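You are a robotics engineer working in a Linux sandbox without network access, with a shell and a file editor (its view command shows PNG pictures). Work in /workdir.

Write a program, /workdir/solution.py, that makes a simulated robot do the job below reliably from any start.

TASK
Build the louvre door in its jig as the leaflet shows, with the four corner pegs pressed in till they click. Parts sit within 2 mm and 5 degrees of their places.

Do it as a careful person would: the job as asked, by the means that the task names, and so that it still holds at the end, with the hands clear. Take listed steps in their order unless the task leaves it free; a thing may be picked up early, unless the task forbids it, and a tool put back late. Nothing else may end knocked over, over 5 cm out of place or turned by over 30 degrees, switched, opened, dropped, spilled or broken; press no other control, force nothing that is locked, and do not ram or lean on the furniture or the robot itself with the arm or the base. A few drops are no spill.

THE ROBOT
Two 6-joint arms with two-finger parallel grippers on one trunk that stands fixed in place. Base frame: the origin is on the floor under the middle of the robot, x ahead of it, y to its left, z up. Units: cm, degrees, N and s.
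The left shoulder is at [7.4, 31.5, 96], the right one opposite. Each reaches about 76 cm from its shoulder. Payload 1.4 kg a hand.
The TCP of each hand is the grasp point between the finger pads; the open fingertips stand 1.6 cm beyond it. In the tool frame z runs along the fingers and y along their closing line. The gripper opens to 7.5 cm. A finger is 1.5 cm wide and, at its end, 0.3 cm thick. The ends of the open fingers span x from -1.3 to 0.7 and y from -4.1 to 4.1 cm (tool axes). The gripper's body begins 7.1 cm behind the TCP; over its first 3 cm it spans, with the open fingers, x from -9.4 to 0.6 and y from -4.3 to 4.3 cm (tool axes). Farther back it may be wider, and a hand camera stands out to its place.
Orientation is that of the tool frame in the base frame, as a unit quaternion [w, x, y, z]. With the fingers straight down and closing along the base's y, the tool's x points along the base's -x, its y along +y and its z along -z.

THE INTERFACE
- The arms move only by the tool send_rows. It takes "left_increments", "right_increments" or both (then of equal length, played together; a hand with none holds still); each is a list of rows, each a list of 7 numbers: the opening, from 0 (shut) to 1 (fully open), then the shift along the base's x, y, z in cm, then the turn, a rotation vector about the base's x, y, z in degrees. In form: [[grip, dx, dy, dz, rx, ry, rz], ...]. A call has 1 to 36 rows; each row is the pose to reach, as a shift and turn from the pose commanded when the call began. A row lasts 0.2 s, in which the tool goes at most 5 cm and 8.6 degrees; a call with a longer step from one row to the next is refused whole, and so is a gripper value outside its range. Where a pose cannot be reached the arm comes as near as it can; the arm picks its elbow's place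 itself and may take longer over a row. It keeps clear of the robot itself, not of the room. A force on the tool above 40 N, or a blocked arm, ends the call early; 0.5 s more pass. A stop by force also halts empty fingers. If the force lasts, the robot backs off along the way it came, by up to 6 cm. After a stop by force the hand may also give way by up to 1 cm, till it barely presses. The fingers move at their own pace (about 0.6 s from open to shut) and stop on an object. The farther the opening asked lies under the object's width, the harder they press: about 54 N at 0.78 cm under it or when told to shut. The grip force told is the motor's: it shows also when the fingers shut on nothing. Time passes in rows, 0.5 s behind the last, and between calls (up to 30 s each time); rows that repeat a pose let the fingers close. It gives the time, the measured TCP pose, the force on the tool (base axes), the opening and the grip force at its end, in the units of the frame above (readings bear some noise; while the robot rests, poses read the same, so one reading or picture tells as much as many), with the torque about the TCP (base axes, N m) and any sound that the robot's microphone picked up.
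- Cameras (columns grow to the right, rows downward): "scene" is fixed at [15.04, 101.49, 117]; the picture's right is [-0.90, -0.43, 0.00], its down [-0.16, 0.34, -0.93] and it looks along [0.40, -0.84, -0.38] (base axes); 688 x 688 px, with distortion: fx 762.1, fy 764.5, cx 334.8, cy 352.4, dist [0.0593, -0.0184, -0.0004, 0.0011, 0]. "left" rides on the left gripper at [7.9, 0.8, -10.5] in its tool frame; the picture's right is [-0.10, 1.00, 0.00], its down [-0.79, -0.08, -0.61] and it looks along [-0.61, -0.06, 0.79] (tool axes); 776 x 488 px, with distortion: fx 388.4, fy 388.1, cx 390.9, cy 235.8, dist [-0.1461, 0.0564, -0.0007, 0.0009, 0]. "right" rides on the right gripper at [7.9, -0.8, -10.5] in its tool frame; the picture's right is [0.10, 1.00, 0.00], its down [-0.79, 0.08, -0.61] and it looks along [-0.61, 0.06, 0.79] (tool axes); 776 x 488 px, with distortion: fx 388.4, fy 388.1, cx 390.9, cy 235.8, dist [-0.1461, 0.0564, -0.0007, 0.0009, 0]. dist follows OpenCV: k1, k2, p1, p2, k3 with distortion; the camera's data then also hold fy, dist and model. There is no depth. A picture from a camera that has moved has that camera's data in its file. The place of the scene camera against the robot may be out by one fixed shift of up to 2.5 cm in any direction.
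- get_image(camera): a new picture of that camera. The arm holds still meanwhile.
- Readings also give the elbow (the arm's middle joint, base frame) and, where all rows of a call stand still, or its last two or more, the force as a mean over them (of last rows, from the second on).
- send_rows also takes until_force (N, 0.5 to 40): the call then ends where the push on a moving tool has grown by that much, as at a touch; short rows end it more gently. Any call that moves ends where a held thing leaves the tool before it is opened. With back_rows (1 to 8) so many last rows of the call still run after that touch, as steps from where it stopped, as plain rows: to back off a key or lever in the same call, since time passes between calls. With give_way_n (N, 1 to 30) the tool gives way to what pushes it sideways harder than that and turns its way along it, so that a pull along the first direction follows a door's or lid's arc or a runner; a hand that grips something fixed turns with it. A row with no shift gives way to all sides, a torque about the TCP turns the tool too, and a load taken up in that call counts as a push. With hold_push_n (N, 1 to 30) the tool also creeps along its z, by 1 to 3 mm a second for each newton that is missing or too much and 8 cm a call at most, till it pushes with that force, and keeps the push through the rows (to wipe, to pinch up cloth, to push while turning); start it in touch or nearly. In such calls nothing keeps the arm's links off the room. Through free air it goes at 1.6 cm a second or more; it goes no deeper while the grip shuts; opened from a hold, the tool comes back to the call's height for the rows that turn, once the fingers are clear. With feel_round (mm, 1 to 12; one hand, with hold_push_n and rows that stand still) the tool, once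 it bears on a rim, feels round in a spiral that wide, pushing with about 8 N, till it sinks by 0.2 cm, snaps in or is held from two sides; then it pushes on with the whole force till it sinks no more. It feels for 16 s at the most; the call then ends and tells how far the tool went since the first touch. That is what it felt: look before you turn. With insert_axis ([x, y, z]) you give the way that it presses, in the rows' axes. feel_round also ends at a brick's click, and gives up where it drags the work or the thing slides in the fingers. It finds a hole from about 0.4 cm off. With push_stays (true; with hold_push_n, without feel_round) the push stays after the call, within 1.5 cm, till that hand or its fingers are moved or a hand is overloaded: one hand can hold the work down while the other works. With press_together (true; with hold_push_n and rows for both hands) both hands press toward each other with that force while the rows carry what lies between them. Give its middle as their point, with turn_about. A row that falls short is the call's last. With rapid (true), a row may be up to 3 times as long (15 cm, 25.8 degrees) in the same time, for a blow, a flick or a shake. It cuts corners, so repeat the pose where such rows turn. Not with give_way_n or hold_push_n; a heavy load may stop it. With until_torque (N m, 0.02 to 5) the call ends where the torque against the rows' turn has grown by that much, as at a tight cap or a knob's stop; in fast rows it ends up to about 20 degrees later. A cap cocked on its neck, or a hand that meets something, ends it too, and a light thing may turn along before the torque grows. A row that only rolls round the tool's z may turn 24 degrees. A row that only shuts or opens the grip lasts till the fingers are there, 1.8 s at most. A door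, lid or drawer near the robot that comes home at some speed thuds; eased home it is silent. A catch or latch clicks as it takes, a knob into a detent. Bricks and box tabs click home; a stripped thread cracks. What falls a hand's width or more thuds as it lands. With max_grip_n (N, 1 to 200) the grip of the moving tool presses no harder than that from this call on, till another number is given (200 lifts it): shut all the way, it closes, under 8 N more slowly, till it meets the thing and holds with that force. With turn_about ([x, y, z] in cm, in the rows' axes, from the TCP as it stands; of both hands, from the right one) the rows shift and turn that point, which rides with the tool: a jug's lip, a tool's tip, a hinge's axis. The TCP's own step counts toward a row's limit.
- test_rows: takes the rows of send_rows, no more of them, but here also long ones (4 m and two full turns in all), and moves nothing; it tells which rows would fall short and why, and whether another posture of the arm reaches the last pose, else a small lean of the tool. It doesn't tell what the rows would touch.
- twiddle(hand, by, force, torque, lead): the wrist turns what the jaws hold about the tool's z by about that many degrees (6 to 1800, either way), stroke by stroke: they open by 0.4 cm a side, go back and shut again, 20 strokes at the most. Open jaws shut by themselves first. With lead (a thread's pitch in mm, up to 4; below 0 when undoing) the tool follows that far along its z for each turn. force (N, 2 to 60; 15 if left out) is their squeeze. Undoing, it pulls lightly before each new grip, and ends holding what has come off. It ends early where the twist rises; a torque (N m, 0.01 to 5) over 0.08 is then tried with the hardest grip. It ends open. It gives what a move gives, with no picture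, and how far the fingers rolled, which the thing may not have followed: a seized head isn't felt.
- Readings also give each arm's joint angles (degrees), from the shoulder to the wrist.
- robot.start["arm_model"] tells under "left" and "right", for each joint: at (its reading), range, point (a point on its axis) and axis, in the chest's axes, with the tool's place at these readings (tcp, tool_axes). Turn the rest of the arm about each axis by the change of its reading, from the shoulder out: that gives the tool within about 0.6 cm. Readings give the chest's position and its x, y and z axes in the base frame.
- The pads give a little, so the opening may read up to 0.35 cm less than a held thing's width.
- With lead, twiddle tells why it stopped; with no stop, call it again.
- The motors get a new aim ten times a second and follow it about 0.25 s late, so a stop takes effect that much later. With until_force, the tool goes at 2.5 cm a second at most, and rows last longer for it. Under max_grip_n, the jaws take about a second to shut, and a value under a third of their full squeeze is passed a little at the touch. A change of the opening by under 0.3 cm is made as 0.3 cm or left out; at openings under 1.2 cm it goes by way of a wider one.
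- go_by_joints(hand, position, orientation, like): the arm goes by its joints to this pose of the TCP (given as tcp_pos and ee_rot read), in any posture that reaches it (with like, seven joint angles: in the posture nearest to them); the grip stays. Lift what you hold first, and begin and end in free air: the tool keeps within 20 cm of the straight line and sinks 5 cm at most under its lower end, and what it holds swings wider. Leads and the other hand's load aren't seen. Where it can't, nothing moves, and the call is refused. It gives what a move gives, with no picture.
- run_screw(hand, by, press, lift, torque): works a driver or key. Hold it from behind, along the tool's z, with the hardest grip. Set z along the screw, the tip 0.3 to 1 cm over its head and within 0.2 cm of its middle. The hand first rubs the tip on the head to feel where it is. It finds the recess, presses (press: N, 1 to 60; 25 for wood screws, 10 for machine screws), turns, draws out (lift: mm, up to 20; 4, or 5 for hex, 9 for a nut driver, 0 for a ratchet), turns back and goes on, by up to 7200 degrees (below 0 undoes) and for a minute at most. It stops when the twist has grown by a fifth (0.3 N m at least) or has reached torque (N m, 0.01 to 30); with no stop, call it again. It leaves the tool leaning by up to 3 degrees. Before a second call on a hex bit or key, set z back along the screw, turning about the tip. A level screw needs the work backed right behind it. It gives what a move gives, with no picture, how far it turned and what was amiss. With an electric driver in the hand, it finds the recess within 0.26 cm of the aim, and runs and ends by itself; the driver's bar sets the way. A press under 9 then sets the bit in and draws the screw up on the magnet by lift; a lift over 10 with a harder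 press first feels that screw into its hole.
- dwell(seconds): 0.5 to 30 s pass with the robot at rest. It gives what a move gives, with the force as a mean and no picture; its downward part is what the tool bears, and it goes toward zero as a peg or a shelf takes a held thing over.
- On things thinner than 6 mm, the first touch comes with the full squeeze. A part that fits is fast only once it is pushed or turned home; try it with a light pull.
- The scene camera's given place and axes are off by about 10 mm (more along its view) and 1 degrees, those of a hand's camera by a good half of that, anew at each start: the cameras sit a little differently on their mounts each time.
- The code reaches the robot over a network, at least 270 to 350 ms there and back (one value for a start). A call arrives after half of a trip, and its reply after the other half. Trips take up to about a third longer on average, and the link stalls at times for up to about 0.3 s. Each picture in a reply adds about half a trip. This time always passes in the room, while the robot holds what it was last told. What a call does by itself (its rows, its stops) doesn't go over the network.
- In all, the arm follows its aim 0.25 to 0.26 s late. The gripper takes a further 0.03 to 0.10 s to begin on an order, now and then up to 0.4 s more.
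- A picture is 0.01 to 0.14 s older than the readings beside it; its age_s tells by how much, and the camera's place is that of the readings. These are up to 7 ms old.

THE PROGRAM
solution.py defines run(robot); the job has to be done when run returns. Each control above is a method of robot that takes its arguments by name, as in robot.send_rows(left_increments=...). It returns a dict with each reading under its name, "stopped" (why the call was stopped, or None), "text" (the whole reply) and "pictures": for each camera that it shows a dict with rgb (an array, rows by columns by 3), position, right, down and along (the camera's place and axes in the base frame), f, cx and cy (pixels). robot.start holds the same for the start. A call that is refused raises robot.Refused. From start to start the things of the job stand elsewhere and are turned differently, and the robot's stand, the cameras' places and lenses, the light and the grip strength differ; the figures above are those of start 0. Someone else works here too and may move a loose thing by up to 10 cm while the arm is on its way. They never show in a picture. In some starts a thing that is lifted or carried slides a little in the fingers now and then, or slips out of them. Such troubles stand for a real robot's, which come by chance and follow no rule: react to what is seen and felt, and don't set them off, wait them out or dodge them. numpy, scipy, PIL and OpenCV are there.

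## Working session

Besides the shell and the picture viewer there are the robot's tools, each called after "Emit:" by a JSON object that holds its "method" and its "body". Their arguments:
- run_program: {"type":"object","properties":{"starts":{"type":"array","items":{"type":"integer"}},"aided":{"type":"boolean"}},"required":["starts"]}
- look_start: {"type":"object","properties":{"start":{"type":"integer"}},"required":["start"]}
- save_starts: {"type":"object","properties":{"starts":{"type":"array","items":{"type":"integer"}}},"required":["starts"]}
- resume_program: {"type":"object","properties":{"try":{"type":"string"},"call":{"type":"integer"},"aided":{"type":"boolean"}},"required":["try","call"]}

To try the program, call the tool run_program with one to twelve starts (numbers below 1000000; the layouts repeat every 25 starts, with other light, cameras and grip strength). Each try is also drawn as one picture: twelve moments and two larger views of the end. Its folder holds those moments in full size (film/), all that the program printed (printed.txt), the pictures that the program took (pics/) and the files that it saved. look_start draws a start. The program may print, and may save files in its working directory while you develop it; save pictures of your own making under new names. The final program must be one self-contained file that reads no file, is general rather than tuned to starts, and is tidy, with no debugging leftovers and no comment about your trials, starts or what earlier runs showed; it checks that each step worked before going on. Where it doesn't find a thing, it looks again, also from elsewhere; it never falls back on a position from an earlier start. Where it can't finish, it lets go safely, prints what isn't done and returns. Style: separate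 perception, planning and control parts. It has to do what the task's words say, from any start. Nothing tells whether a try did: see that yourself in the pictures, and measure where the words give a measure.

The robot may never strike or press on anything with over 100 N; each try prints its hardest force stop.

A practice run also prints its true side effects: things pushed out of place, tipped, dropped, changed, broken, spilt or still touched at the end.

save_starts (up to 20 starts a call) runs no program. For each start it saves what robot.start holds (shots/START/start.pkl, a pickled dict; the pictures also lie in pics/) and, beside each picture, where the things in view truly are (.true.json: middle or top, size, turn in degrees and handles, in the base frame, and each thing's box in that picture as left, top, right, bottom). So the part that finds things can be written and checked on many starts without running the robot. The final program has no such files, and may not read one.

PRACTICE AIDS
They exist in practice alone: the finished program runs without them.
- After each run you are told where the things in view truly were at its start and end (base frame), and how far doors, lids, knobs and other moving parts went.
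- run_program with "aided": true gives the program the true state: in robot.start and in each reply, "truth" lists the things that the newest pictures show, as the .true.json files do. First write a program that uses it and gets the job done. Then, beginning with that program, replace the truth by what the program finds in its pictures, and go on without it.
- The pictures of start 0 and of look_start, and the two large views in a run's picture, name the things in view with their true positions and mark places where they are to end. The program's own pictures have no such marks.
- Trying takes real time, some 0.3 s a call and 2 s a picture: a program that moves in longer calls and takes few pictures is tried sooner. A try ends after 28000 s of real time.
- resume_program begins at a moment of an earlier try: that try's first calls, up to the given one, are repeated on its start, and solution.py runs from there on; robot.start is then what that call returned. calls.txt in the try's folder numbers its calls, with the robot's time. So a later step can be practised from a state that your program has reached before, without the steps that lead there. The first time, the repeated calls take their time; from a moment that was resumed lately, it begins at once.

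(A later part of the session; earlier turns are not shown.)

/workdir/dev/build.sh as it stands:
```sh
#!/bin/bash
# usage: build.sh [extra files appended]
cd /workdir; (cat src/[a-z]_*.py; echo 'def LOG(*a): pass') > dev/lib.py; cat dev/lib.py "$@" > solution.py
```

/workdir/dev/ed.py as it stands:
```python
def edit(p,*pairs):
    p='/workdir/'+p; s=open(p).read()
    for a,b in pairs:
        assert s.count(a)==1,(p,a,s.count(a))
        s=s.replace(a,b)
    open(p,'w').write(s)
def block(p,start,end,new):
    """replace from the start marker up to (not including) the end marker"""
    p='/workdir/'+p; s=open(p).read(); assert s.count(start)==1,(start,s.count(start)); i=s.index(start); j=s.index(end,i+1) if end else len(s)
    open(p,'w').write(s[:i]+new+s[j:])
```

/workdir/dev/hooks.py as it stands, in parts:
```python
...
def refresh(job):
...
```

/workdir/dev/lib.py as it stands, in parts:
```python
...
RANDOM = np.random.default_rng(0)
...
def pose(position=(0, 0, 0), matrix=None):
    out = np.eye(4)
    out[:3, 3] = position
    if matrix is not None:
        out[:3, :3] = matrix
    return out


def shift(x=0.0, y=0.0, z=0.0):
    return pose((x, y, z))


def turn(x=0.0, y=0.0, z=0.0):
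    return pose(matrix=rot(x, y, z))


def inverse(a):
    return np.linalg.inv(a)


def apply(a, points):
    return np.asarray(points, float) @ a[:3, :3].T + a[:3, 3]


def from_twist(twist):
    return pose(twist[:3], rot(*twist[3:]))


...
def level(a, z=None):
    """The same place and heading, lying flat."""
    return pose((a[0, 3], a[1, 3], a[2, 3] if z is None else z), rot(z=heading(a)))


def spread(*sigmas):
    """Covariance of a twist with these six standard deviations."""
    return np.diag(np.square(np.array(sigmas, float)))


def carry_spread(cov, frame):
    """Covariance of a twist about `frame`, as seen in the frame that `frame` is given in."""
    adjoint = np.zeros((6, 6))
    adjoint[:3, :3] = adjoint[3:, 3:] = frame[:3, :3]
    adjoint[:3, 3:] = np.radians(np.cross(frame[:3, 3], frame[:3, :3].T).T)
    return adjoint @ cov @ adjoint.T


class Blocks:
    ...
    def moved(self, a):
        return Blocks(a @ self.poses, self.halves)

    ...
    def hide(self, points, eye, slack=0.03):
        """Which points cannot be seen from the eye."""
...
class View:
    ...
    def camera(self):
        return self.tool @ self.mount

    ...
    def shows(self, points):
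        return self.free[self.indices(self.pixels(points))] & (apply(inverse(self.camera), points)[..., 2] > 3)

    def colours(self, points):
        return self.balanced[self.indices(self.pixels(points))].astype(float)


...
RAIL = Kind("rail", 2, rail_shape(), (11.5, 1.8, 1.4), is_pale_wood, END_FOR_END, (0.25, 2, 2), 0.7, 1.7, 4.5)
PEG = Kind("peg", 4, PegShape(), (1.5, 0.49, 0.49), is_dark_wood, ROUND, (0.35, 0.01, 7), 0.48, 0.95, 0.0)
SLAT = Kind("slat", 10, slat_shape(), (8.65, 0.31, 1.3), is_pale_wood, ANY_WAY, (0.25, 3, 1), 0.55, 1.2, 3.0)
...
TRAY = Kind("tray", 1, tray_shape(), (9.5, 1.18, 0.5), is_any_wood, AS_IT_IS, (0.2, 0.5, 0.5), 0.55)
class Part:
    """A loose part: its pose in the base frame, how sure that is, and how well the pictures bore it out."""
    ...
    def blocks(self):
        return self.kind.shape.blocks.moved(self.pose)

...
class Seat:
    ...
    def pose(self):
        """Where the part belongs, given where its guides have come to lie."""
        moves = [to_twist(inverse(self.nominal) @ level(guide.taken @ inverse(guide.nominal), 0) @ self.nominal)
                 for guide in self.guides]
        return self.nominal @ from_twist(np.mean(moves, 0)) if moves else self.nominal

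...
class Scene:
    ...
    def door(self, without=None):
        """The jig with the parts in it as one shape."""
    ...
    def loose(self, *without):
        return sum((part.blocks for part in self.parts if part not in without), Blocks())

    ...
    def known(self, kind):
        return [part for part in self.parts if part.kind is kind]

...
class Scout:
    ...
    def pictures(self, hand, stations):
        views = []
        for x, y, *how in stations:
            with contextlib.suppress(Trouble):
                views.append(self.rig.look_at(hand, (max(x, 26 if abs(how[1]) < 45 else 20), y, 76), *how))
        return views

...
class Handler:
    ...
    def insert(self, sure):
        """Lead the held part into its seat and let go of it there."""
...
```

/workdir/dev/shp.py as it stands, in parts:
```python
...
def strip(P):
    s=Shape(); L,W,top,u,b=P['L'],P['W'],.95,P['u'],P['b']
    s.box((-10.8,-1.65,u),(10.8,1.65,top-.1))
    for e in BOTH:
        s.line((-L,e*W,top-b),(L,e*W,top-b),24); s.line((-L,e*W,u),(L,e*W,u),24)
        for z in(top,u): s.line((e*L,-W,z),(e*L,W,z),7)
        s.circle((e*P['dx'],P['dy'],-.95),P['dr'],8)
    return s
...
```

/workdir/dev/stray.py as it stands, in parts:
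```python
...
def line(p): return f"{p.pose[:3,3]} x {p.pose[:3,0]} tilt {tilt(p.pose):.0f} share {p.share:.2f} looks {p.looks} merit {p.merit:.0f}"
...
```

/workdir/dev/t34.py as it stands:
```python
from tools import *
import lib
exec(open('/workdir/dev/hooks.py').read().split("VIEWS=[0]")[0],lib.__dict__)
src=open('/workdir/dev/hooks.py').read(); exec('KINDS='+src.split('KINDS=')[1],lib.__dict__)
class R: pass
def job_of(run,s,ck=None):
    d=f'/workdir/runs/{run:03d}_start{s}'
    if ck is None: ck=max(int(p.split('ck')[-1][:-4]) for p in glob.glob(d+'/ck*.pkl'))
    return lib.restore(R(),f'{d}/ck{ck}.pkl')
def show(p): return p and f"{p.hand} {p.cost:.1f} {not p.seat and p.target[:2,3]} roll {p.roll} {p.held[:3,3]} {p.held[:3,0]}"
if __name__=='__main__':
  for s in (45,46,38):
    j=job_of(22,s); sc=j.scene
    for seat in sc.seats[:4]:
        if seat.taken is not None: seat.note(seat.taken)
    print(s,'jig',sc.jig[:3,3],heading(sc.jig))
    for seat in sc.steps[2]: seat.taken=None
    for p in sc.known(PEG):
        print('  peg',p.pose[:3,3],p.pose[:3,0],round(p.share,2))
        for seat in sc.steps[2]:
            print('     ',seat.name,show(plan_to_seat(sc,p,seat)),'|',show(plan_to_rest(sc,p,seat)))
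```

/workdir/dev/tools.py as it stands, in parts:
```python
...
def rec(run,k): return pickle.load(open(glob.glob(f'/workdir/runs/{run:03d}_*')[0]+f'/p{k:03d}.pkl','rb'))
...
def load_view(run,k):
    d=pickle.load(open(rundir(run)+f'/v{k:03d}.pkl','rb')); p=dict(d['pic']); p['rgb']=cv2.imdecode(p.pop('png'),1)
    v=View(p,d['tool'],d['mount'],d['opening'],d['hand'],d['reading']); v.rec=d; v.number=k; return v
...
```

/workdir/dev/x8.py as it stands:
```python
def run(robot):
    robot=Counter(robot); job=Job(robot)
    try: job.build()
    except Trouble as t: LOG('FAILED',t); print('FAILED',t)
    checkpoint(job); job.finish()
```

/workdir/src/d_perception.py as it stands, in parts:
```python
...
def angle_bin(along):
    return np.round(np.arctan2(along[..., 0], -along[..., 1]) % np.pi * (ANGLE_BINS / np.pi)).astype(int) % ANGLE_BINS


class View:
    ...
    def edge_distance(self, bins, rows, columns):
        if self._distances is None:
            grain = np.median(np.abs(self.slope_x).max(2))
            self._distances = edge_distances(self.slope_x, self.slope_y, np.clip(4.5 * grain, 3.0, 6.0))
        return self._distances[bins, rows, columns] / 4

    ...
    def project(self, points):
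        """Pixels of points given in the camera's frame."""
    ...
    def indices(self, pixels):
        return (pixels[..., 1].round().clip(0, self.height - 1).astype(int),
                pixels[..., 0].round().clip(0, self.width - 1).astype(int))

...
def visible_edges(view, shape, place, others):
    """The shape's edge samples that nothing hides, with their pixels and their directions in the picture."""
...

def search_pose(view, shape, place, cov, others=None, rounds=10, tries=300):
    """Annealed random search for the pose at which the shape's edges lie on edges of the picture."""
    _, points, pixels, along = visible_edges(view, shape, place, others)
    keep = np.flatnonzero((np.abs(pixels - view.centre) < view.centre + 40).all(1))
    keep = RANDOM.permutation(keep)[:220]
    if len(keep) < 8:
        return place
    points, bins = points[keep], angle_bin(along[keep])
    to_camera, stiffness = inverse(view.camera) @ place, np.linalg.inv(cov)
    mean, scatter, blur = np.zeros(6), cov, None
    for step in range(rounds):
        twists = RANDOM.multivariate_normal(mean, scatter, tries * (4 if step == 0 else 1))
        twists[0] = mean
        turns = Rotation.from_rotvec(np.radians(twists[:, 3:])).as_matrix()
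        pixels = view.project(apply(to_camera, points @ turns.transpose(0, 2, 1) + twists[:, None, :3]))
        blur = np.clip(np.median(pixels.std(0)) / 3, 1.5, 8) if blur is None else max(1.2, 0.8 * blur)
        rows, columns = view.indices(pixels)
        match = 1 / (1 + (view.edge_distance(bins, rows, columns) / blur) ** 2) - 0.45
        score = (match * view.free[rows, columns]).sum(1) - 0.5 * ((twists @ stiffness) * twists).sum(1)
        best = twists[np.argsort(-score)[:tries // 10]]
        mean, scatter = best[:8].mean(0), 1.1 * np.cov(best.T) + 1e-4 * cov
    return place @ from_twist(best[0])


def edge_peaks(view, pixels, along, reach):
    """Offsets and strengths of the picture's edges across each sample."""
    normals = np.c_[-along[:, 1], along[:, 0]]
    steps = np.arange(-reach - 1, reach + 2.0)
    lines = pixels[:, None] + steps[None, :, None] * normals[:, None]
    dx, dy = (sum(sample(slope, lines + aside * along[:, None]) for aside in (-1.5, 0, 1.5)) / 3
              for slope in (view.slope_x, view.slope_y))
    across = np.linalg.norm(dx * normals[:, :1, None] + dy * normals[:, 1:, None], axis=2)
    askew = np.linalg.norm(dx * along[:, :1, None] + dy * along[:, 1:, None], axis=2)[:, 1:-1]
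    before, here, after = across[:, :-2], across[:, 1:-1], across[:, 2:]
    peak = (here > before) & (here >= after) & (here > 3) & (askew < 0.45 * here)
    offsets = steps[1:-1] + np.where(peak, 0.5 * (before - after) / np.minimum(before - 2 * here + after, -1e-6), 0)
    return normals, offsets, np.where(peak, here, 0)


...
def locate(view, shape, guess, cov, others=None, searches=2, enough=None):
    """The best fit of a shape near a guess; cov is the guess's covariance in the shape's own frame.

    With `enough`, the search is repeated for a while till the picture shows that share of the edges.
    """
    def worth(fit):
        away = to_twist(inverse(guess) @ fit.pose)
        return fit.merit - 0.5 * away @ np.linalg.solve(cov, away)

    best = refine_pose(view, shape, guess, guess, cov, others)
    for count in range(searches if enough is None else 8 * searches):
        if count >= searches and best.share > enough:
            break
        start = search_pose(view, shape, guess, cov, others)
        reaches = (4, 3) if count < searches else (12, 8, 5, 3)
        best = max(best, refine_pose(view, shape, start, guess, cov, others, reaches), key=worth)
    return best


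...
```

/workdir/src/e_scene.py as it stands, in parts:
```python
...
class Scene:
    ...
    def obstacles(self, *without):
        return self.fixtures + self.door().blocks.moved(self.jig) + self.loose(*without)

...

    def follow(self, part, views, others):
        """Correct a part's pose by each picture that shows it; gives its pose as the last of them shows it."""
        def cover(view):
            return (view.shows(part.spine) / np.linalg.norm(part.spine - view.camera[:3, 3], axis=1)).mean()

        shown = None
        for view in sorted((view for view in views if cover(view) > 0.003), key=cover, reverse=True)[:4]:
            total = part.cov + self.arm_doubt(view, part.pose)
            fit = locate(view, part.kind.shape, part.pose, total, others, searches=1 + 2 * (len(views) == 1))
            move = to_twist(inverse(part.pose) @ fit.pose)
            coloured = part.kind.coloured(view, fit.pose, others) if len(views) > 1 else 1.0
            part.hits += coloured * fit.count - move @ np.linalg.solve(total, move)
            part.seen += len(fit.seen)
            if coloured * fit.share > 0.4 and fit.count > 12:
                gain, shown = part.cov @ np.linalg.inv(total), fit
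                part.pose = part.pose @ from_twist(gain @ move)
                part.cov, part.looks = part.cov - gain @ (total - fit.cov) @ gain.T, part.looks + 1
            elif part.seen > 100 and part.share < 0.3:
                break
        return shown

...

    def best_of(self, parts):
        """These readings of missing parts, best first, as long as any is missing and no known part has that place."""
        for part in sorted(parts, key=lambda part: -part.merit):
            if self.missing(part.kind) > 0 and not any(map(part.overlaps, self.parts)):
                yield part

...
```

```bash
cd /workdir && cp -r src /tmp/src_042 && python3 - <<'EOF'
import sys; sys.path.insert(0,'dev')
from ed import *
block('src/d_perception.py','def search_pose(','def edge_peaks(','''def search_pose(views, shape, place, cov, others=None, rounds=10, tries=300):
    """Annealed random search for the pose at which the shape's edges lie on edges of the pictures."""
    outlines = []
    for view in views:
        _, points, pixels, along = visible_edges(view, shape, place, others)
        keep = RANDOM.permutation(np.flatnonzero((np.abs(pixels - view.centre) < view.centre + 40).all(1)))[:220]
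        outlines += [(view, points[keep], angle_bin(along[keep]))] if len(keep) >= 8 else []
    if not outlines:
        return place
    stiffness, mean, scatter, blur = np.linalg.inv(cov), np.zeros(6), cov, None
    for step in range(rounds):
        twists = RANDOM.multivariate_normal(mean, scatter, tries * (4 if step == 0 else 1))
        twists[0] = mean
        turns = Rotation.from_rotvec(np.radians(twists[:, 3:])).as_matrix().transpose(0, 2, 1)
        score = -0.5 * ((twists @ stiffness) * twists).sum(1)
        for view, points, bins in outlines:
            pixels = view.project(apply(inverse(view.camera) @ place, points @ turns + twists[:, None, :3]))
            blur = blur or np.clip(np.median(pixels.std(0)) / 3, 1.5, 8)
            rows, columns = view.indices(pixels)
            match = 1 / (1 + (view.edge_distance(bins, rows, columns) / blur) ** 2) - 0.45
            score += (match * view.free[rows, columns]).sum(1)
        best = twists[np.argsort(-score)[:tries // 10]]
        mean, scatter = best[:8].mean(0), 1.1 * np.cov(best.T) + 1e-4 * cov
        blur = max(1.2 if len(views) == 1 else 2.5, 0.8 * blur)
    return place @ from_twist(best[0])


''')
edit('src/d_perception.py',("start = search_pose(view, shape, guess, cov, others)","start = search_pose([view], shape, guess, cov, others)"))
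edit('src/e_scene.py',('''    def best_of(self, parts):''','''    def reconsider(self, part, views):
        """The best reading of a part that may lean in any way, by all these pictures."""
        kind, others, length = part.kind, self.obstacles(), part.kind.size[0]
        upright = pose(matrix=part.pose[:3, :3].T @ level(part.pose)[:3, :3])
        wide = carry_spread(spread(0.3 + 0.08 * length, 0.4, 0.6, 0.01 if kind is PEG else 20, 2 + 35 / length, 1 + 20 / length), upright)
        tries = [part.pose]
        for _ in range(5):
            tries.append(search_pose(views, kind.shape, search_pose(views, kind.shape, part.pose, wide, others), wide / 6, others))
        tries = [Part(kind, place, wide / 12) for place in tries]
        for again in tries:
            self.follow(again, views, others, most=5)
        return max(tries, key=lambda again: again.merit)

    def best_of(self, parts):'''),
("def follow(self, part, views, others):","def follow(self, part, views, others, most=4):"),
("key=cover, reverse=True)[:4]:","key=cover, reverse=True)[:most]:"))
EOF
dev/build.sh dev/hooks.py dev/x8.py; cd dev; cat > t74.py <<'EOF'
from stray import *
j=job_of(42,157,342); lib.refresh(j); sc=j.scene; sc.parts=[]
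for p,yaw,ks in (((61.41,-25.95,75.47),111,(65,66)),((33.92,-30.62,75.29),110,(67,68)),((46.68,-35.61,75.11),89,(69,70)),((30.29,-22.35,74.69),90,(73,74)),((30.56,-24.64,75.01),0,(75,76)),((30.39,-24.08,74.72),90,(124,125,126)),((26.04,-2.15,74.86),90,(129,130,131,132))):
    views=[load_view((42,157),k) for k in ks]
    for rep in range(2):
        t=time.time(); b=sc.reconsider(lib.Part(PEG,shift(*p)@turn(z=yaw),None),views); print(ks,line(b),f'{time.time()-t:.1f}s')
EOF
python3 t74.py
```

```text
(65, 66) [ 61.1  -26.34  75.81] x [-0.35  0.94 -0.03] tilt 2 share 0.95 looks 2 merit 69 0.6s
(65, 66) [ 61.11 -26.34  75.82] x [-0.35  0.94 -0.04] tilt 2 share 0.95 looks 2 merit 69 0.4s
(67, 68) [ 33.76 -30.53  75.29] x [-0.37  0.93  0.04] tilt 3 share 0.95 looks 2 merit 69 0.6s
(67, 68) [ 33.76 -30.53  75.28] x [-0.37  0.93  0.05] tilt 3 share 0.95 looks 2 merit 69 0.4s
(69, 70) [ 47.05 -35.99  75.23] x [ 0.02  1.   -0.08] tilt 4 share 0.97 looks 2 merit 72 0.6s
(69, 70) [ 47.05 -35.99  75.19] x [ 0.02  1.   -0.05] tilt 3 share 0.97 looks 2 merit 72 0.4s
(73, 74) [ 30.29 -22.76  74.74] x [-0.04  0.99  0.11] tilt 6 share 0.39 looks 2 merit -7 0.6s
(73, 74) [ 30.24 -22.55  74.65] x [-0.02  1.   -0.02] tilt 1 share 0.38 looks 2 merit -8 0.4s
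(75, 76) [ 30.43 -24.63  75.  ] x [ 0.91 -0.05  0.41] tilt 25 share 0.74 looks 2 merit 42 0.6s
(75, 76) [ 30.4  -24.64  75.06] x [ 0.89 -0.05  0.45] tilt 27 share 0.76 looks 2 merit 45 0.4s
(124, 125, 126) [ 30.39 -24.01  74.71] x [-0.02  1.   -0.08] tilt 5 share 0.49 looks 3 merit 9 0.9s
(124, 125, 126) [ 30.39 -24.01  74.7 ] x [-0.02  1.   -0.08] tilt 5 share 0.50 looks 3 merit 11 0.6s
(129, 130, 131, 132) [25.68 -2.11 74.56] x [-0.1   0.9   0.42] tilt 25 share 0.22 looks 1 merit -31 0.9s
(129, 130, 131, 132) [25.68 -2.11 74.55] x [-0.11  0.9   0.42] tilt 25 share 0.22 looks 1 merit -32 0.6s
```

```bash
cd /workdir && python3 - <<'EOF'
import sys; sys.path.insert(0,'dev')
from ed import *
block('src/e_scene.py','    def reconsider(','    def best_of(','''    def reconsider(self, part, views):
        """The best reading of a part that may lean in any way, by all these pictures."""
        kind, others, length = part.kind, self.obstacles(), part.kind.size[0]
        wide = spread(0.3 + 0.08 * length, 0.4, 0.6, 0.01 if kind is PEG else 20, 2 + 30 / length, 1 + 25 / length)
        starts, tries = [part.pose] * 4, [part.pose]
        if kind is PEG:
            starts += [level(part.pose) @ turn(z=yaw) @ turn(y=dip) for yaw in range(0, 360, 45) for dip in (25, 65)]
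        else:
            wide = carry_spread(wide, pose(matrix=part.pose[:3, :3].T @ level(part.pose)[:3, :3]))
        for start in starts:
            tries.append(search_pose(views, kind.shape, search_pose(views, kind.shape, start, wide, others), wide / 6, others))
        tries = [Part(kind, place, wide / 12) for place in tries]
        for again in tries:
            self.follow(again, views, others, most=5)
        return max(tries, key=lambda again: again.merit)

''')
EOF
dev/build.sh dev/hooks.py dev/x8.py; cd dev; python3 t74.py
```

```text
(65, 66) [ 61.11 -26.34  75.81] x [ 0.36 -0.93  0.03] tilt 1 share 0.95 looks 2 merit 70 1.9s
(65, 66) [ 61.11 -26.34  75.81] x [-0.35  0.93 -0.03] tilt 2 share 0.96 looks 2 merit 71 1.8s
(67, 68) [ 33.76 -30.53  75.29] x [ 0.38 -0.92 -0.09] tilt 5 share 0.96 looks 2 merit 71 2.1s
(67, 68) [ 33.76 -30.52  75.27] x [-0.37  0.93  0.05] tilt 3 share 0.96 looks 2 merit 71 1.7s
(69, 70) [ 47.09 -35.96  75.2 ] x [ 0.02  1.   -0.1 ] tilt 14 share 0.98 looks 2 merit 75 1.9s
(69, 70) [ 47.04 -35.98  75.21] x [ 0.02  0.99 -0.1 ] tilt 16 share 0.98 looks 2 merit 76 1.6s
(73, 74) [ 31.36 -24.5   73.89] x [-0.18  0.17 -0.97] tilt 76 share 0.53 looks 2 merit 13 1.8s
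(73, 74) [ 30.71 -24.69  74.37] x [-0.65  0.04 -0.75] tilt 49 share 0.79 looks 2 merit 41 1.6s
(75, 76) [ 30.4  -24.63  74.99] x [-0.9   0.04 -0.43] tilt 26 share 0.77 looks 2 merit 45 2.0s
(75, 76) [ 30.39 -24.63  75.06] x [-0.86  0.06 -0.51] tilt 45 share 0.78 looks 2 merit 48 1.8s
(124, 125, 126) [ 30.53 -24.92  75.57] x [-0.01 -0.02 -1.  ] tilt 89 share 0.80 looks 3 merit 114 3.1s
(124, 125, 126) [ 30.53 -24.92  75.56] x [-0.01 -0.02 -1.  ] tilt 89 share 0.79 looks 3 merit 111 2.7s
(129, 130, 131, 132) [25.58 -2.18 74.59] x [ 0.23 -0.32 -0.92] tilt 76 share 0.31 looks 1 merit -12 2.5s
(129, 130, 131, 132) [25.58 -2.15 74.58] x [ 0.23 -0.29 -0.93] tilt 76 share 0.29 looks 1 merit -13 2.2s
```

```bash
cd /workdir/dev && cat > t75.py <<'EOF'
from t34 import *
import re
for d in sorted(glob.glob('/workdir/runs/0[34][0-9]_*')):
    run,s=int(d[-12:].strip('/').split('_')[0]),int(d.split('start')[-1])
    cks=[int(p.split('ck')[-1][:-4]) for p in glob.glob(d+'/ck*.pkl')]
    if not cks or min(cks)>70: continue
    try: j=job_of(run,s,min(cks))
    except Exception as e: continue
    sc=j.scene; out={'top':[],'face':[],'tray':[],'jig':[],'stile':[]}
    for k in range(12,30):
        try: v=load_view((run,s),k)
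        except Exception: break
        if v.rec['call']>min(cks): break
        obs=sc.loose()+sc.door().blocks.moved(sc.jig)
        def add(key,pts):
            pts=pts[v.shows(pts)&~obs.hide(pts,v.camera[:3,3],0.1)&(np.linalg.norm(pts-v.camera[:3,3],axis=1)<40)]; out[key]+=list(v.colours(pts))
        xs=np.linspace(-7,7,8)
        for p in sc.known(SLAT):
            add('top',apply(p.pose,np.c_[xs,0*xs,0*xs+1.3*np.sign(p.pose[2,2])]))
            for e in (1,-1): add('face',apply(p.pose,np.c_[xs,0*xs+e*.31,0*xs+0.6*np.sign(p.pose[2,2])]))
        for p in sc.known(RAIL): add('stile',apply(p.pose,np.c_[xs,0*xs,0*xs+1.4]))
        for p in sc.known(TRAY): add('tray',apply(p.pose,np.c_[np.r_[xs*0+15.8,xs*0-15.8],np.r_[xs,xs]+12,np.zeros(16)-0.5]))
        add('jig',apply(sc.jig,np.c_[xs,0*xs+12,0*xs]))
    txt=''
    for key,c in out.items():
        c=np.array(c)
        if len(c)>5:
            y=(c[:,0]-c[:,2])/(c[:,0]+c[:,2]+1); g=(c[:,0]-c[:,1])/(c[:,0]+c[:,1]+1)
            txt+=f" {key} R{np.percentile(c[:,0],10):.0f} y{np.percentile(y,10):.2f}/{np.percentile(y,90):.2f}"+(f" g{np.percentile(g,10):.2f}/{np.percentile(g,90):.2f}" if key in('top','jig','face') else '')
    print(run,s,txt.replace('0.','.'))
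EOF
python3 t75.py
```

```text
34 108  top R233 y.07/.23 g.00/.09 face R110 y.14/.69 g.04/.30 tray R136 y.03/.16 jig R169 y.09/.13 g-.02/.00 stile R241 y.02/.16
34 113  top R223 y.08/.26 g.01/.07 face R97 y.23/.68 g.06/.31 tray R177 y.01/.06 jig R161 y.05/.08 g-.05/-.04 stile R254 y.00/.09
34 114  top R186 y.08/.26 g.01/.07 face R110 y.16/.65 g.04/.26 tray R135 y.01/.09 jig R153 y.06/.08 g-.05/-.03 stile R221 y.06/.16
34 75  top R192 y.13/.37 g.03/.13 face R82 y.27/.70 g.09/.35 tray R180 y.03/.10 jig R176 y.06/.09 g-.04/-.02 stile R254 y.01/.10
34 84  top R229 y.10/.23 g.01/.06 face R90 y.19/.66 g.04/.30 tray R131 y.00/.19 jig R154 y.04/.07 g-.06/-.04 stile R229 y.03/.14
36 126  top R169 y.11/.30 g.03/.10 face R92 y.20/.64 g.06/.28 tray R136 y.01/.10 jig R136 y.05/.08 g-.06/-.05 stile R229 y.04/.17
36 127  top R95 y.09/.64 g.00/.28 face R86 y.09/.61 g.00/.29 tray R133 y.01/.12 jig R178 y.07/.09 g-.04/-.03 stile R237 y.03/.16
36 129  top R235 y.07/.26 g.00/.07 face R104 y.17/.70 g.03/.33 tray R139 y.01/.09 jig R165 y.06/.08 g-.05/-.03 stile R234 y.04/.15
36 130  top R184 y.04/.18 g.00/.06 face R126 y.10/.63 g.02/.24 tray R173 y.00/.07 jig R186 y.06/.07 g-.05/-.02 stile R253 y.00/.06
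36 131  top R123 y.07/.35 g.00/.11 face R119 y.14/.62 g.03/.25 tray R125 y.03/.13 jig R167 y.06/.07 g-.05/-.03 stile R250 y.02/.16
41 132  top R193 y.08/.26 g.00/.07 face R108 y.20/.63 g.05/.28 tray R149 y.01/.09 jig R156 y.04/.07 g-.06/-.04 stile R250 y.03/.12
41 135  top R162 y.12/.31 g.02/.10 face R96 y.22/.60 g.07/.25 tray R135 y.03/.10 jig R139 y.05/.11 g-.05/-.04 stile R253 y.00/.13
41 136  top R223 y.09/.26 g.00/.07 face R90 y.13/.69 g.01/.33 tray R166 y.02/.09 jig R147 y.05/.08 g-.06/-.04 stile R247 y.01/.09
41 137  top R249 y.02/.17 g.00/.02 face R124 y.07/.66 g.00/.29 tray R85 y.01/.44 jig R198 y.05/.08 g-.04/-.00 stile R236 y.04/.15
41 138  top R219 y.01/.18 g.00/.04 face R109 y.12/.67 g.02/.30 tray R150 y.01/.06 jig R185 y.04/.06 g-.05/-.03 stile R228 y.03/.13
42 139  top R236 y.11/.25 g.02/.07 face R93 y.18/.72 g.04/.34 tray R140 y.02/.09 jig R141 y.07/.10 g-.05/-.03 stile R251 y.04/.18
42 140  top R209 y.08/.22 g.01/.06 face R114 y.16/.68 g.03/.28 tray R119 y.02/.12 jig R143 y.06/.08 g-.05/-.04 stile R210 y.07/.18
42 153  top R220 y.07/.22 g.00/.06 face R113 y.13/.68 g.02/.29 tray R150 y.00/.11 jig R148 y.06/.08 g-.04/-.03 stile R233 y.02/.09
42 157  top R183 y.04/.28 g.00/.10 face R129 y.16/.64 g.03/.27 tray R167 y.03/.09 jig R168 y.09/.09 g-.03/-.01 stile R234 y.01/.10
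42 158  top R213 y.06/.19 g.01/.05 face R100 y.13/.69 g.02/.29 tray R119 y.01/.15 jig R146 y.06/.09 g-.05/-.03 stile R230 y.03/.15
```

```bash
cd /workdir && wc -l src/*.py && cat src/e_scene.py
```

```text
   144 src/a_geometry.py
   211 src/b_shapes.py
   143 src/c_arm.py
   285 src/d_perception.py
   203 src/e_parts.py
   258 src/e_scene.py
   404 src/f_planning.py
   183 src/h_control.py
   153 src/i_scout.py
   234 src/j_handler.py
   148 src/k_job.py
  2366 total


# ======================================================================================
# Perception: the jig and the parts on the bench
# ======================================================================================

JIG = jig_shape()
CHEST = Blocks.box((-15, -43.8, 79), (16.3, 43.8, 85.2))
ARM_NOISE = spread(0.08, 0.08, 0.08, 0.15, 0.15, 0.15)
PLAY = spread(0.03, 0.03, 0.01, 0.05, 0.03, 0.15)


class Scene:
    """What is known about the bench."""

    def __init__(self, calibration):
        self.calibration, self.parts, self.steps = calibration, [], leaflet_steps()
        self.load, self.vacated, self.failed_grips = None, {}, []
        self.fixtures = CHEST + Blocks.box((0, -120, 60), (120, 120, BENCH))
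        self.red_at_foot = 0.0

    @property
    def jig(self):
        return self.calibration.jig()

    @property
    def seats(self):
        return list(itertools.chain(*self.steps))

    def door(self, without=None):
        """The jig with the parts in it as one shape."""
        shape = Shape()
        shape.include(JIG, np.eye(4))
        for seat in self.seats:
            if seat.taken is not None and seat is not without:
                shape.include(seat.kind.shape, seat.taken)
        return shape

    def keep_off_leaflet(self):
        """The leaflet leans back on a stand behind the jig."""
        foot = shift(self.jig[0, 3] + 19.5, self.jig[1, 3], BENCH) @ turn(y=24)
        self.fixtures += Blocks.box((0, -22, -1), (12, 22, 32), foot)

    def loose(self, *without):
        return sum((part.blocks for part in self.parts if part not in without), Blocks())

    def obstacles(self, *without):
        return self.fixtures + self.door().blocks.moved(self.jig) + self.loose(*without)

    def over_jig(self, place):
        return (np.abs(inverse(self.jig) @ place)[:2, 3] < (15, 12.5)).all()

    def known(self, kind):
        return [part for part in self.parts if part.kind is kind]

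    def missing(self, kind):
        return kind.count - len(self.known(kind)) - sum(seat.kind is kind and seat.taken is not None for seat in self.seats)

    def arm_doubt(self, view, place):
        """Covariance of a pose in a picture that stems from the arm, as a twist about that pose."""
        if view.doubt is None:
            view.doubt = self.calibration.tool_spread(view.hand, backward(view.hand, view.reading)) + 2 * ARM_NOISE
        return carry_spread(view.doubt, inverse(place) @ view.tool)

    # ---- the jig

    def find_jig(self, view, expected=()):
        """Search the whole picture for the jig."""
        self.calibration.hold_jig()
        colour = is_jig_green if self.steps[0][0].taken is None else is_jig_or_door
        guesses = [guess @ turn(z=90 * round((heading(self.jig) - heading(guess)) / 90))
                   for guess in itertools.islice(propose([view], (16.1, 13.3), colour, JIG_FLOOR), 3)]
        fits = [locate(view, self.door(), guess, self.arm_doubt(view, guess) + spread(2.5, 2.5, 0.1, 0.1, 0.1, 5),
                       self.hiding(view), searches=3, enough=0.76) for guess in [*guesses, *expected]]
        LOG("    find jig", [(fit.count, round(fit.share, 2), fit.pose[:2, 3].round(1).tolist()) for fit in fits])  # dev
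        fits = [fit for fit in fits if fit.share > 0.6 and fit.count > 90]
        if not fits:
            return None
        fit = max(fits, key=lambda fit: fit.merit)
        self.calibration.forget_jig(fit.pose)
        return self.learn(view, fit)

    def hiding(self, view):
        """What may hide the door in this picture."""
        load = self.load
        held = load.part.kind.shape.blocks.moved(view.tool @ load.held) if load and load.hand == view.hand else Blocks()
        return held + self.loose() + CHEST

    def sight_jig(self, view, least_share=0.5):
        """The jig's pose as this picture shows it, or None."""
        self.calibration.loosen_jig(0.04, 0.08)
        fit = locate(view, self.door(), self.jig, self.arm_doubt(view, self.jig), self.hiding(view), enough=0.72)
        LOG(f"    door v{view.number} n={fit.count} s={fit.share:.2f}", to_twist(inverse(view.tool) @ self.jig @ inverse(fit.pose) @ view.tool))  # dev
        if fit.share < least_share or fit.count < 30:
            return None
        return self.learn(view, fit)

    def sight_strained(self, view):
        """The jig's pose in a picture taken while the arm bears on it and bends, or None; that teaches nothing."""
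        cov = self.arm_doubt(view, self.jig) + spread(0.25, 0.25, 0.25, 0.4, 0.4, 0.4)
        fit = locate(view, self.door(), self.jig, cov, self.hiding(view), enough=0.72)
        LOG(f"    strained v{view.number} n={fit.count} s={fit.share:.2f}", to_twist(inverse(self.jig) @ fit.pose))  # dev
        return fit.pose if fit.share > 0.6 and fit.count > 25 else None

    def learn(self, view, fit):
        tool_in_jig = inverse(fit.pose) @ view.tool
        cov = carry_spread(2 * np.linalg.inv(fit.information + 0.1 * np.eye(6)), inverse(tool_in_jig)) + ARM_NOISE
        self.calibration.learn(view.hand, backward(view.hand, view.reading), tool_in_jig, cov)
        view.tool = self.calibration.truly(view.hand, view.reading)
        return view.tool @ inverse(tool_in_jig)

    def weigh_corners(self, view, jig):
        """Gather evidence on which end of the jig has the red corners."""
        for end, side in itertools.product(BOTH, BOTH):
            points = apply(jig, [(end * 15.3, side * y, 1.0) for y in (9.5, 10.3, 11.0)]
                           + [(end * x, side * 12.3, 1.0) for x in (12.5, 13.3, 14.0)])
            red, green, _ = view.colours(points[view.shows(points)]).T
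            self.red_at_foot -= end * np.sum((red - green) / (red + green + 1) - 0.2)

    def sight_seated(self, view, jig, seat, guess, cov):
        """Fit a part that lies in the jig; the poses are in the jig's frame."""
        fit = locate(view, seat.kind.shape, jig @ guess, cov, self.hiding(view) + self.door(seat).blocks.moved(jig))
        fit.pose = inverse(jig) @ fit.pose
        return fit

    def sight_in_seat(self, view, jig, seat):
        """The fit of the part that was put into this seat, or None."""
        kind = seat.kind
        covs = [spread(0.8, 0.08, 0.08, 0.01, 2, 2)] if kind is PEG else \
            [spread(0.12, 0.1, 0.15, 1, 0.6, 0.5), spread(0.5, 0.4, 0.8, 5, 3, 2)]
        fits = [self.sight_seated(view, jig, seat, seat.taken, cov) for cov in covs]
        LOG("      in seat", [(fit.count, round(fit.share, 2)) for fit in fits])  # dev
        fit = fits[0] if fits[0].share > fits[-1].share - 0.12 else fits[-1]
        return fit if fit.share > kind.least_share and fit.count > 12 else None

    def sight_guides(self, view, jig, seat):
        """The parts that lead another one in have some play in the jig."""
        for guide in seat.guides:
            fit = self.sight_seated(view, jig, guide, guide.taken, PLAY)
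            if fit.share > 0.6:
                guide.taken = level(fit.pose, guide.nominal[2, 3])

    # ---- loose parts

    def follow(self, part, views, others, most=4):
        """Correct a part's pose by each picture that shows it; gives its pose as the last of them shows it."""
        def cover(view):
            return (view.shows(part.spine) / np.linalg.norm(part.spine - view.camera[:3, 3], axis=1)).mean()

        shown = None
        for view in sorted((view for view in views if cover(view) > 0.003), key=cover, reverse=True)[:most]:
            total = part.cov + self.arm_doubt(view, part.pose)
            fit = locate(view, part.kind.shape, part.pose, total, others, searches=1 + 2 * (len(views) == 1))
            move = to_twist(inverse(part.pose) @ fit.pose)
            coloured = part.kind.coloured(view, fit.pose, others) if len(views) > 1 else 1.0
            part.hits += coloured * fit.count - move @ np.linalg.solve(total, move)
            part.seen += len(fit.seen)
            if coloured * fit.share > 0.4 and fit.count > 12:
                gain, shown = part.cov @ np.linalg.inv(total), fit
                part.pose = part.pose @ from_twist(gain @ move)
                part.cov, part.looks = part.cov - gain @ (total - fit.cov) @ gain.T, part.looks + 1
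            elif part.seen > 100 and part.share < 0.3:
                break
        return shown

    def sight_close(self, view, part, others):
        """The part's pose as a picture from just above it shows it, or None."""
        kind, cov = part.kind, part.cov + self.arm_doubt(view, part.pose)
        narrow, wide = (cov + spread(share * kind.size[0], *[aside] * 2, 0, 0, 0) for share, aside in ((0.07, 0.05), (0.3, 0.3)))
        fit, _ = locate_either(view, kind.shape, part.pose, narrow, wide, others)
        LOG(f"    part v{view.number}", fit.count, round(fit.share, 2), to_twist(inverse(part.pose) @ fit.pose))  # dev
        return fit.pose if fit.share > min(kind.least_share, 0.6) - 0.05 and fit.count > 12 else None

    def candidates(self, views, kinds, rolls, heights):
        """Parts of these like kinds, rolled about their length by one of these angles, that the pictures may show."""
        first, others, missing = kinds[0], self.obstacles(), sum(map(self.missing, kinds))
        length, width, depth = np.take(first.size, [0, 2, 1] if rolls[0] % 180 else [0, 1, 2])
        cov = spread(0.1 * length + 0.3, 0.3, *first.askew, 1 + 10 / length)
        clear = []
        for group in [views] + [[view] for view in views]:
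            if len(clear) >= missing + (first is PEG and missing):
                return
            for height in heights:
                tops = (top for top in propose(group, (min(length, 11.2), width), first.has_colour, height)
                        if others.distance(top[None, :3, 3])[0] > 0.2 + 0.6 * (first is SLAT))
                for top in itertools.islice(tops, missing + 3):
                    tries = [Part(kind, top @ shift(z=-depth) @ turn(z=yaw) @ turn(x=roll), carry_spread(cov, turn(x=-roll)))
                             for kind in kinds for roll in rolls for yaw in ((0,) if kind.symmetries[1:] else (0, 180))]
                    if any(map(tries[0].overlaps, clear)):
                        continue
                    for part in tries:
                        self.follow(part, views, others)
                    best = max(tries, key=lambda part: part.merit)
                    if np.median(others.distance(best.spine)) > depth - 0.7:
                        clear += [best] if best.share > first.least_share + 0.15 and best.looks >= 2 else []
                        yield best

    def reconsider(self, part, views):
        """The best reading of a part that may lean in any way, by all these pictures."""
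        kind, others, length = part.kind, self.obstacles(), part.kind.size[0]
        wide = spread(0.3 + 0.08 * length, 0.4, 0.6, 0.01 if kind is PEG else 20, 2 + 30 / length, 1 + 25 / length)
        starts, tries = [part.pose] * 4, [part.pose]
        if kind is PEG:
            starts += [level(part.pose) @ turn(z=yaw) @ turn(y=dip) for yaw in range(0, 360, 45) for dip in (25, 65)]
        else:
            wide = carry_spread(wide, pose(matrix=part.pose[:3, :3].T @ level(part.pose)[:3, :3]))
        for start in starts:
            tries.append(search_pose(views, kind.shape, search_pose(views, kind.shape, start, wide, others), wide / 6, others))
        tries = [Part(kind, place, wide / 12) for place in tries]
        for again in tries:
            self.follow(again, views, others, most=5)
        return max(tries, key=lambda again: again.merit)

    def best_of(self, parts):
        """These readings of missing parts, best first, as long as any is missing and no known part has that place."""
        for part in sorted(parts, key=lambda part: -part.merit):
            if self.missing(part.kind) > 0 and not any(map(part.overlaps, self.parts)):
                yield part

    def add(self, part):
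        """Note a loose part; it cannot be inside what it lies on."""
        up = np.abs(part.pose[2, :3])
        depth = PegShape.RADIUS if part.kind is PEG and up[0] < 0.7 else np.min(part.kind.size / np.maximum(up, 1e-6))
        below = part.pose[:3, 3] - np.outer(np.arange(0, depth, 0.02), UP)
        part.pose = shift(z=0.02 * np.sum(self.obstacles().distance(below) < 0)) @ part.pose
        self.parts.append(part)
        LOG(f"  found {part.kind.name} {part.pose[:3, 3]} yaw {heading(part.pose):.0f} tilt {tilt(part.pose):.0f} share {part.share:.2f}")  # dev

    def discover(self, views, kinds, rolls, heights):
        """Note the parts of these kinds that are still missing and that the pictures show."""
        for part in self.best_of(self.candidates(views, kinds, rolls, heights)):
            if part.share > part.kind.least_share and part.looks >= 2:
                self.add(part)

    def discover_stray(self, views, kind):
        """Look for a part of this kind on any of the things that it may have come to lie on."""
        before = len(self.parts)
        supports = np.array([BENCH, TRAY_TOP, 76.0, JIG_FLOOR + PANEL, 77.7, JIG_FLOOR + DOOR_TOP])
        for rolls, height in kind.lies:
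            if len(self.parts) == before:
                self.discover(views, (kind,), rolls, supports + height)
        for part in self.parts[before:]:
            part.sought = True
        return len(self.parts) > before

    # ---- the part in the hand

    def sight_load(self, view):
        """Correct the held part's pose in the tool frame; tells whether it has slid in the fingers."""
        kind, held = self.load.part.kind, self.load.held
        wobble = 3 if kind is STRIP else 0.7
        steady, loose = (carry_spread(cov, inverse(held) @ shift(z=1.0))
                         for cov in (spread(0.16, 0.04, 0.1, 0.5, 0.6, 0.5), spread(0.5, 0.04, 0.5, wobble, 7, wobble)))
        fit, slid = locate_either(view, kind.shape, view.tool @ held, steady, loose, handicap={SLAT: 10, PEG: 5}.get(kind, 1))
        LOG(f"    held v{view.number} n={fit.count} s={fit.share:.2f}", to_twist(inverse(held) @ inverse(view.tool) @ fit.pose), "SLID" * slid)  # dev
        if fit.share > 0.4:
            self.load.held = inverse(view.tool) @ fit.pose
        return slid
```

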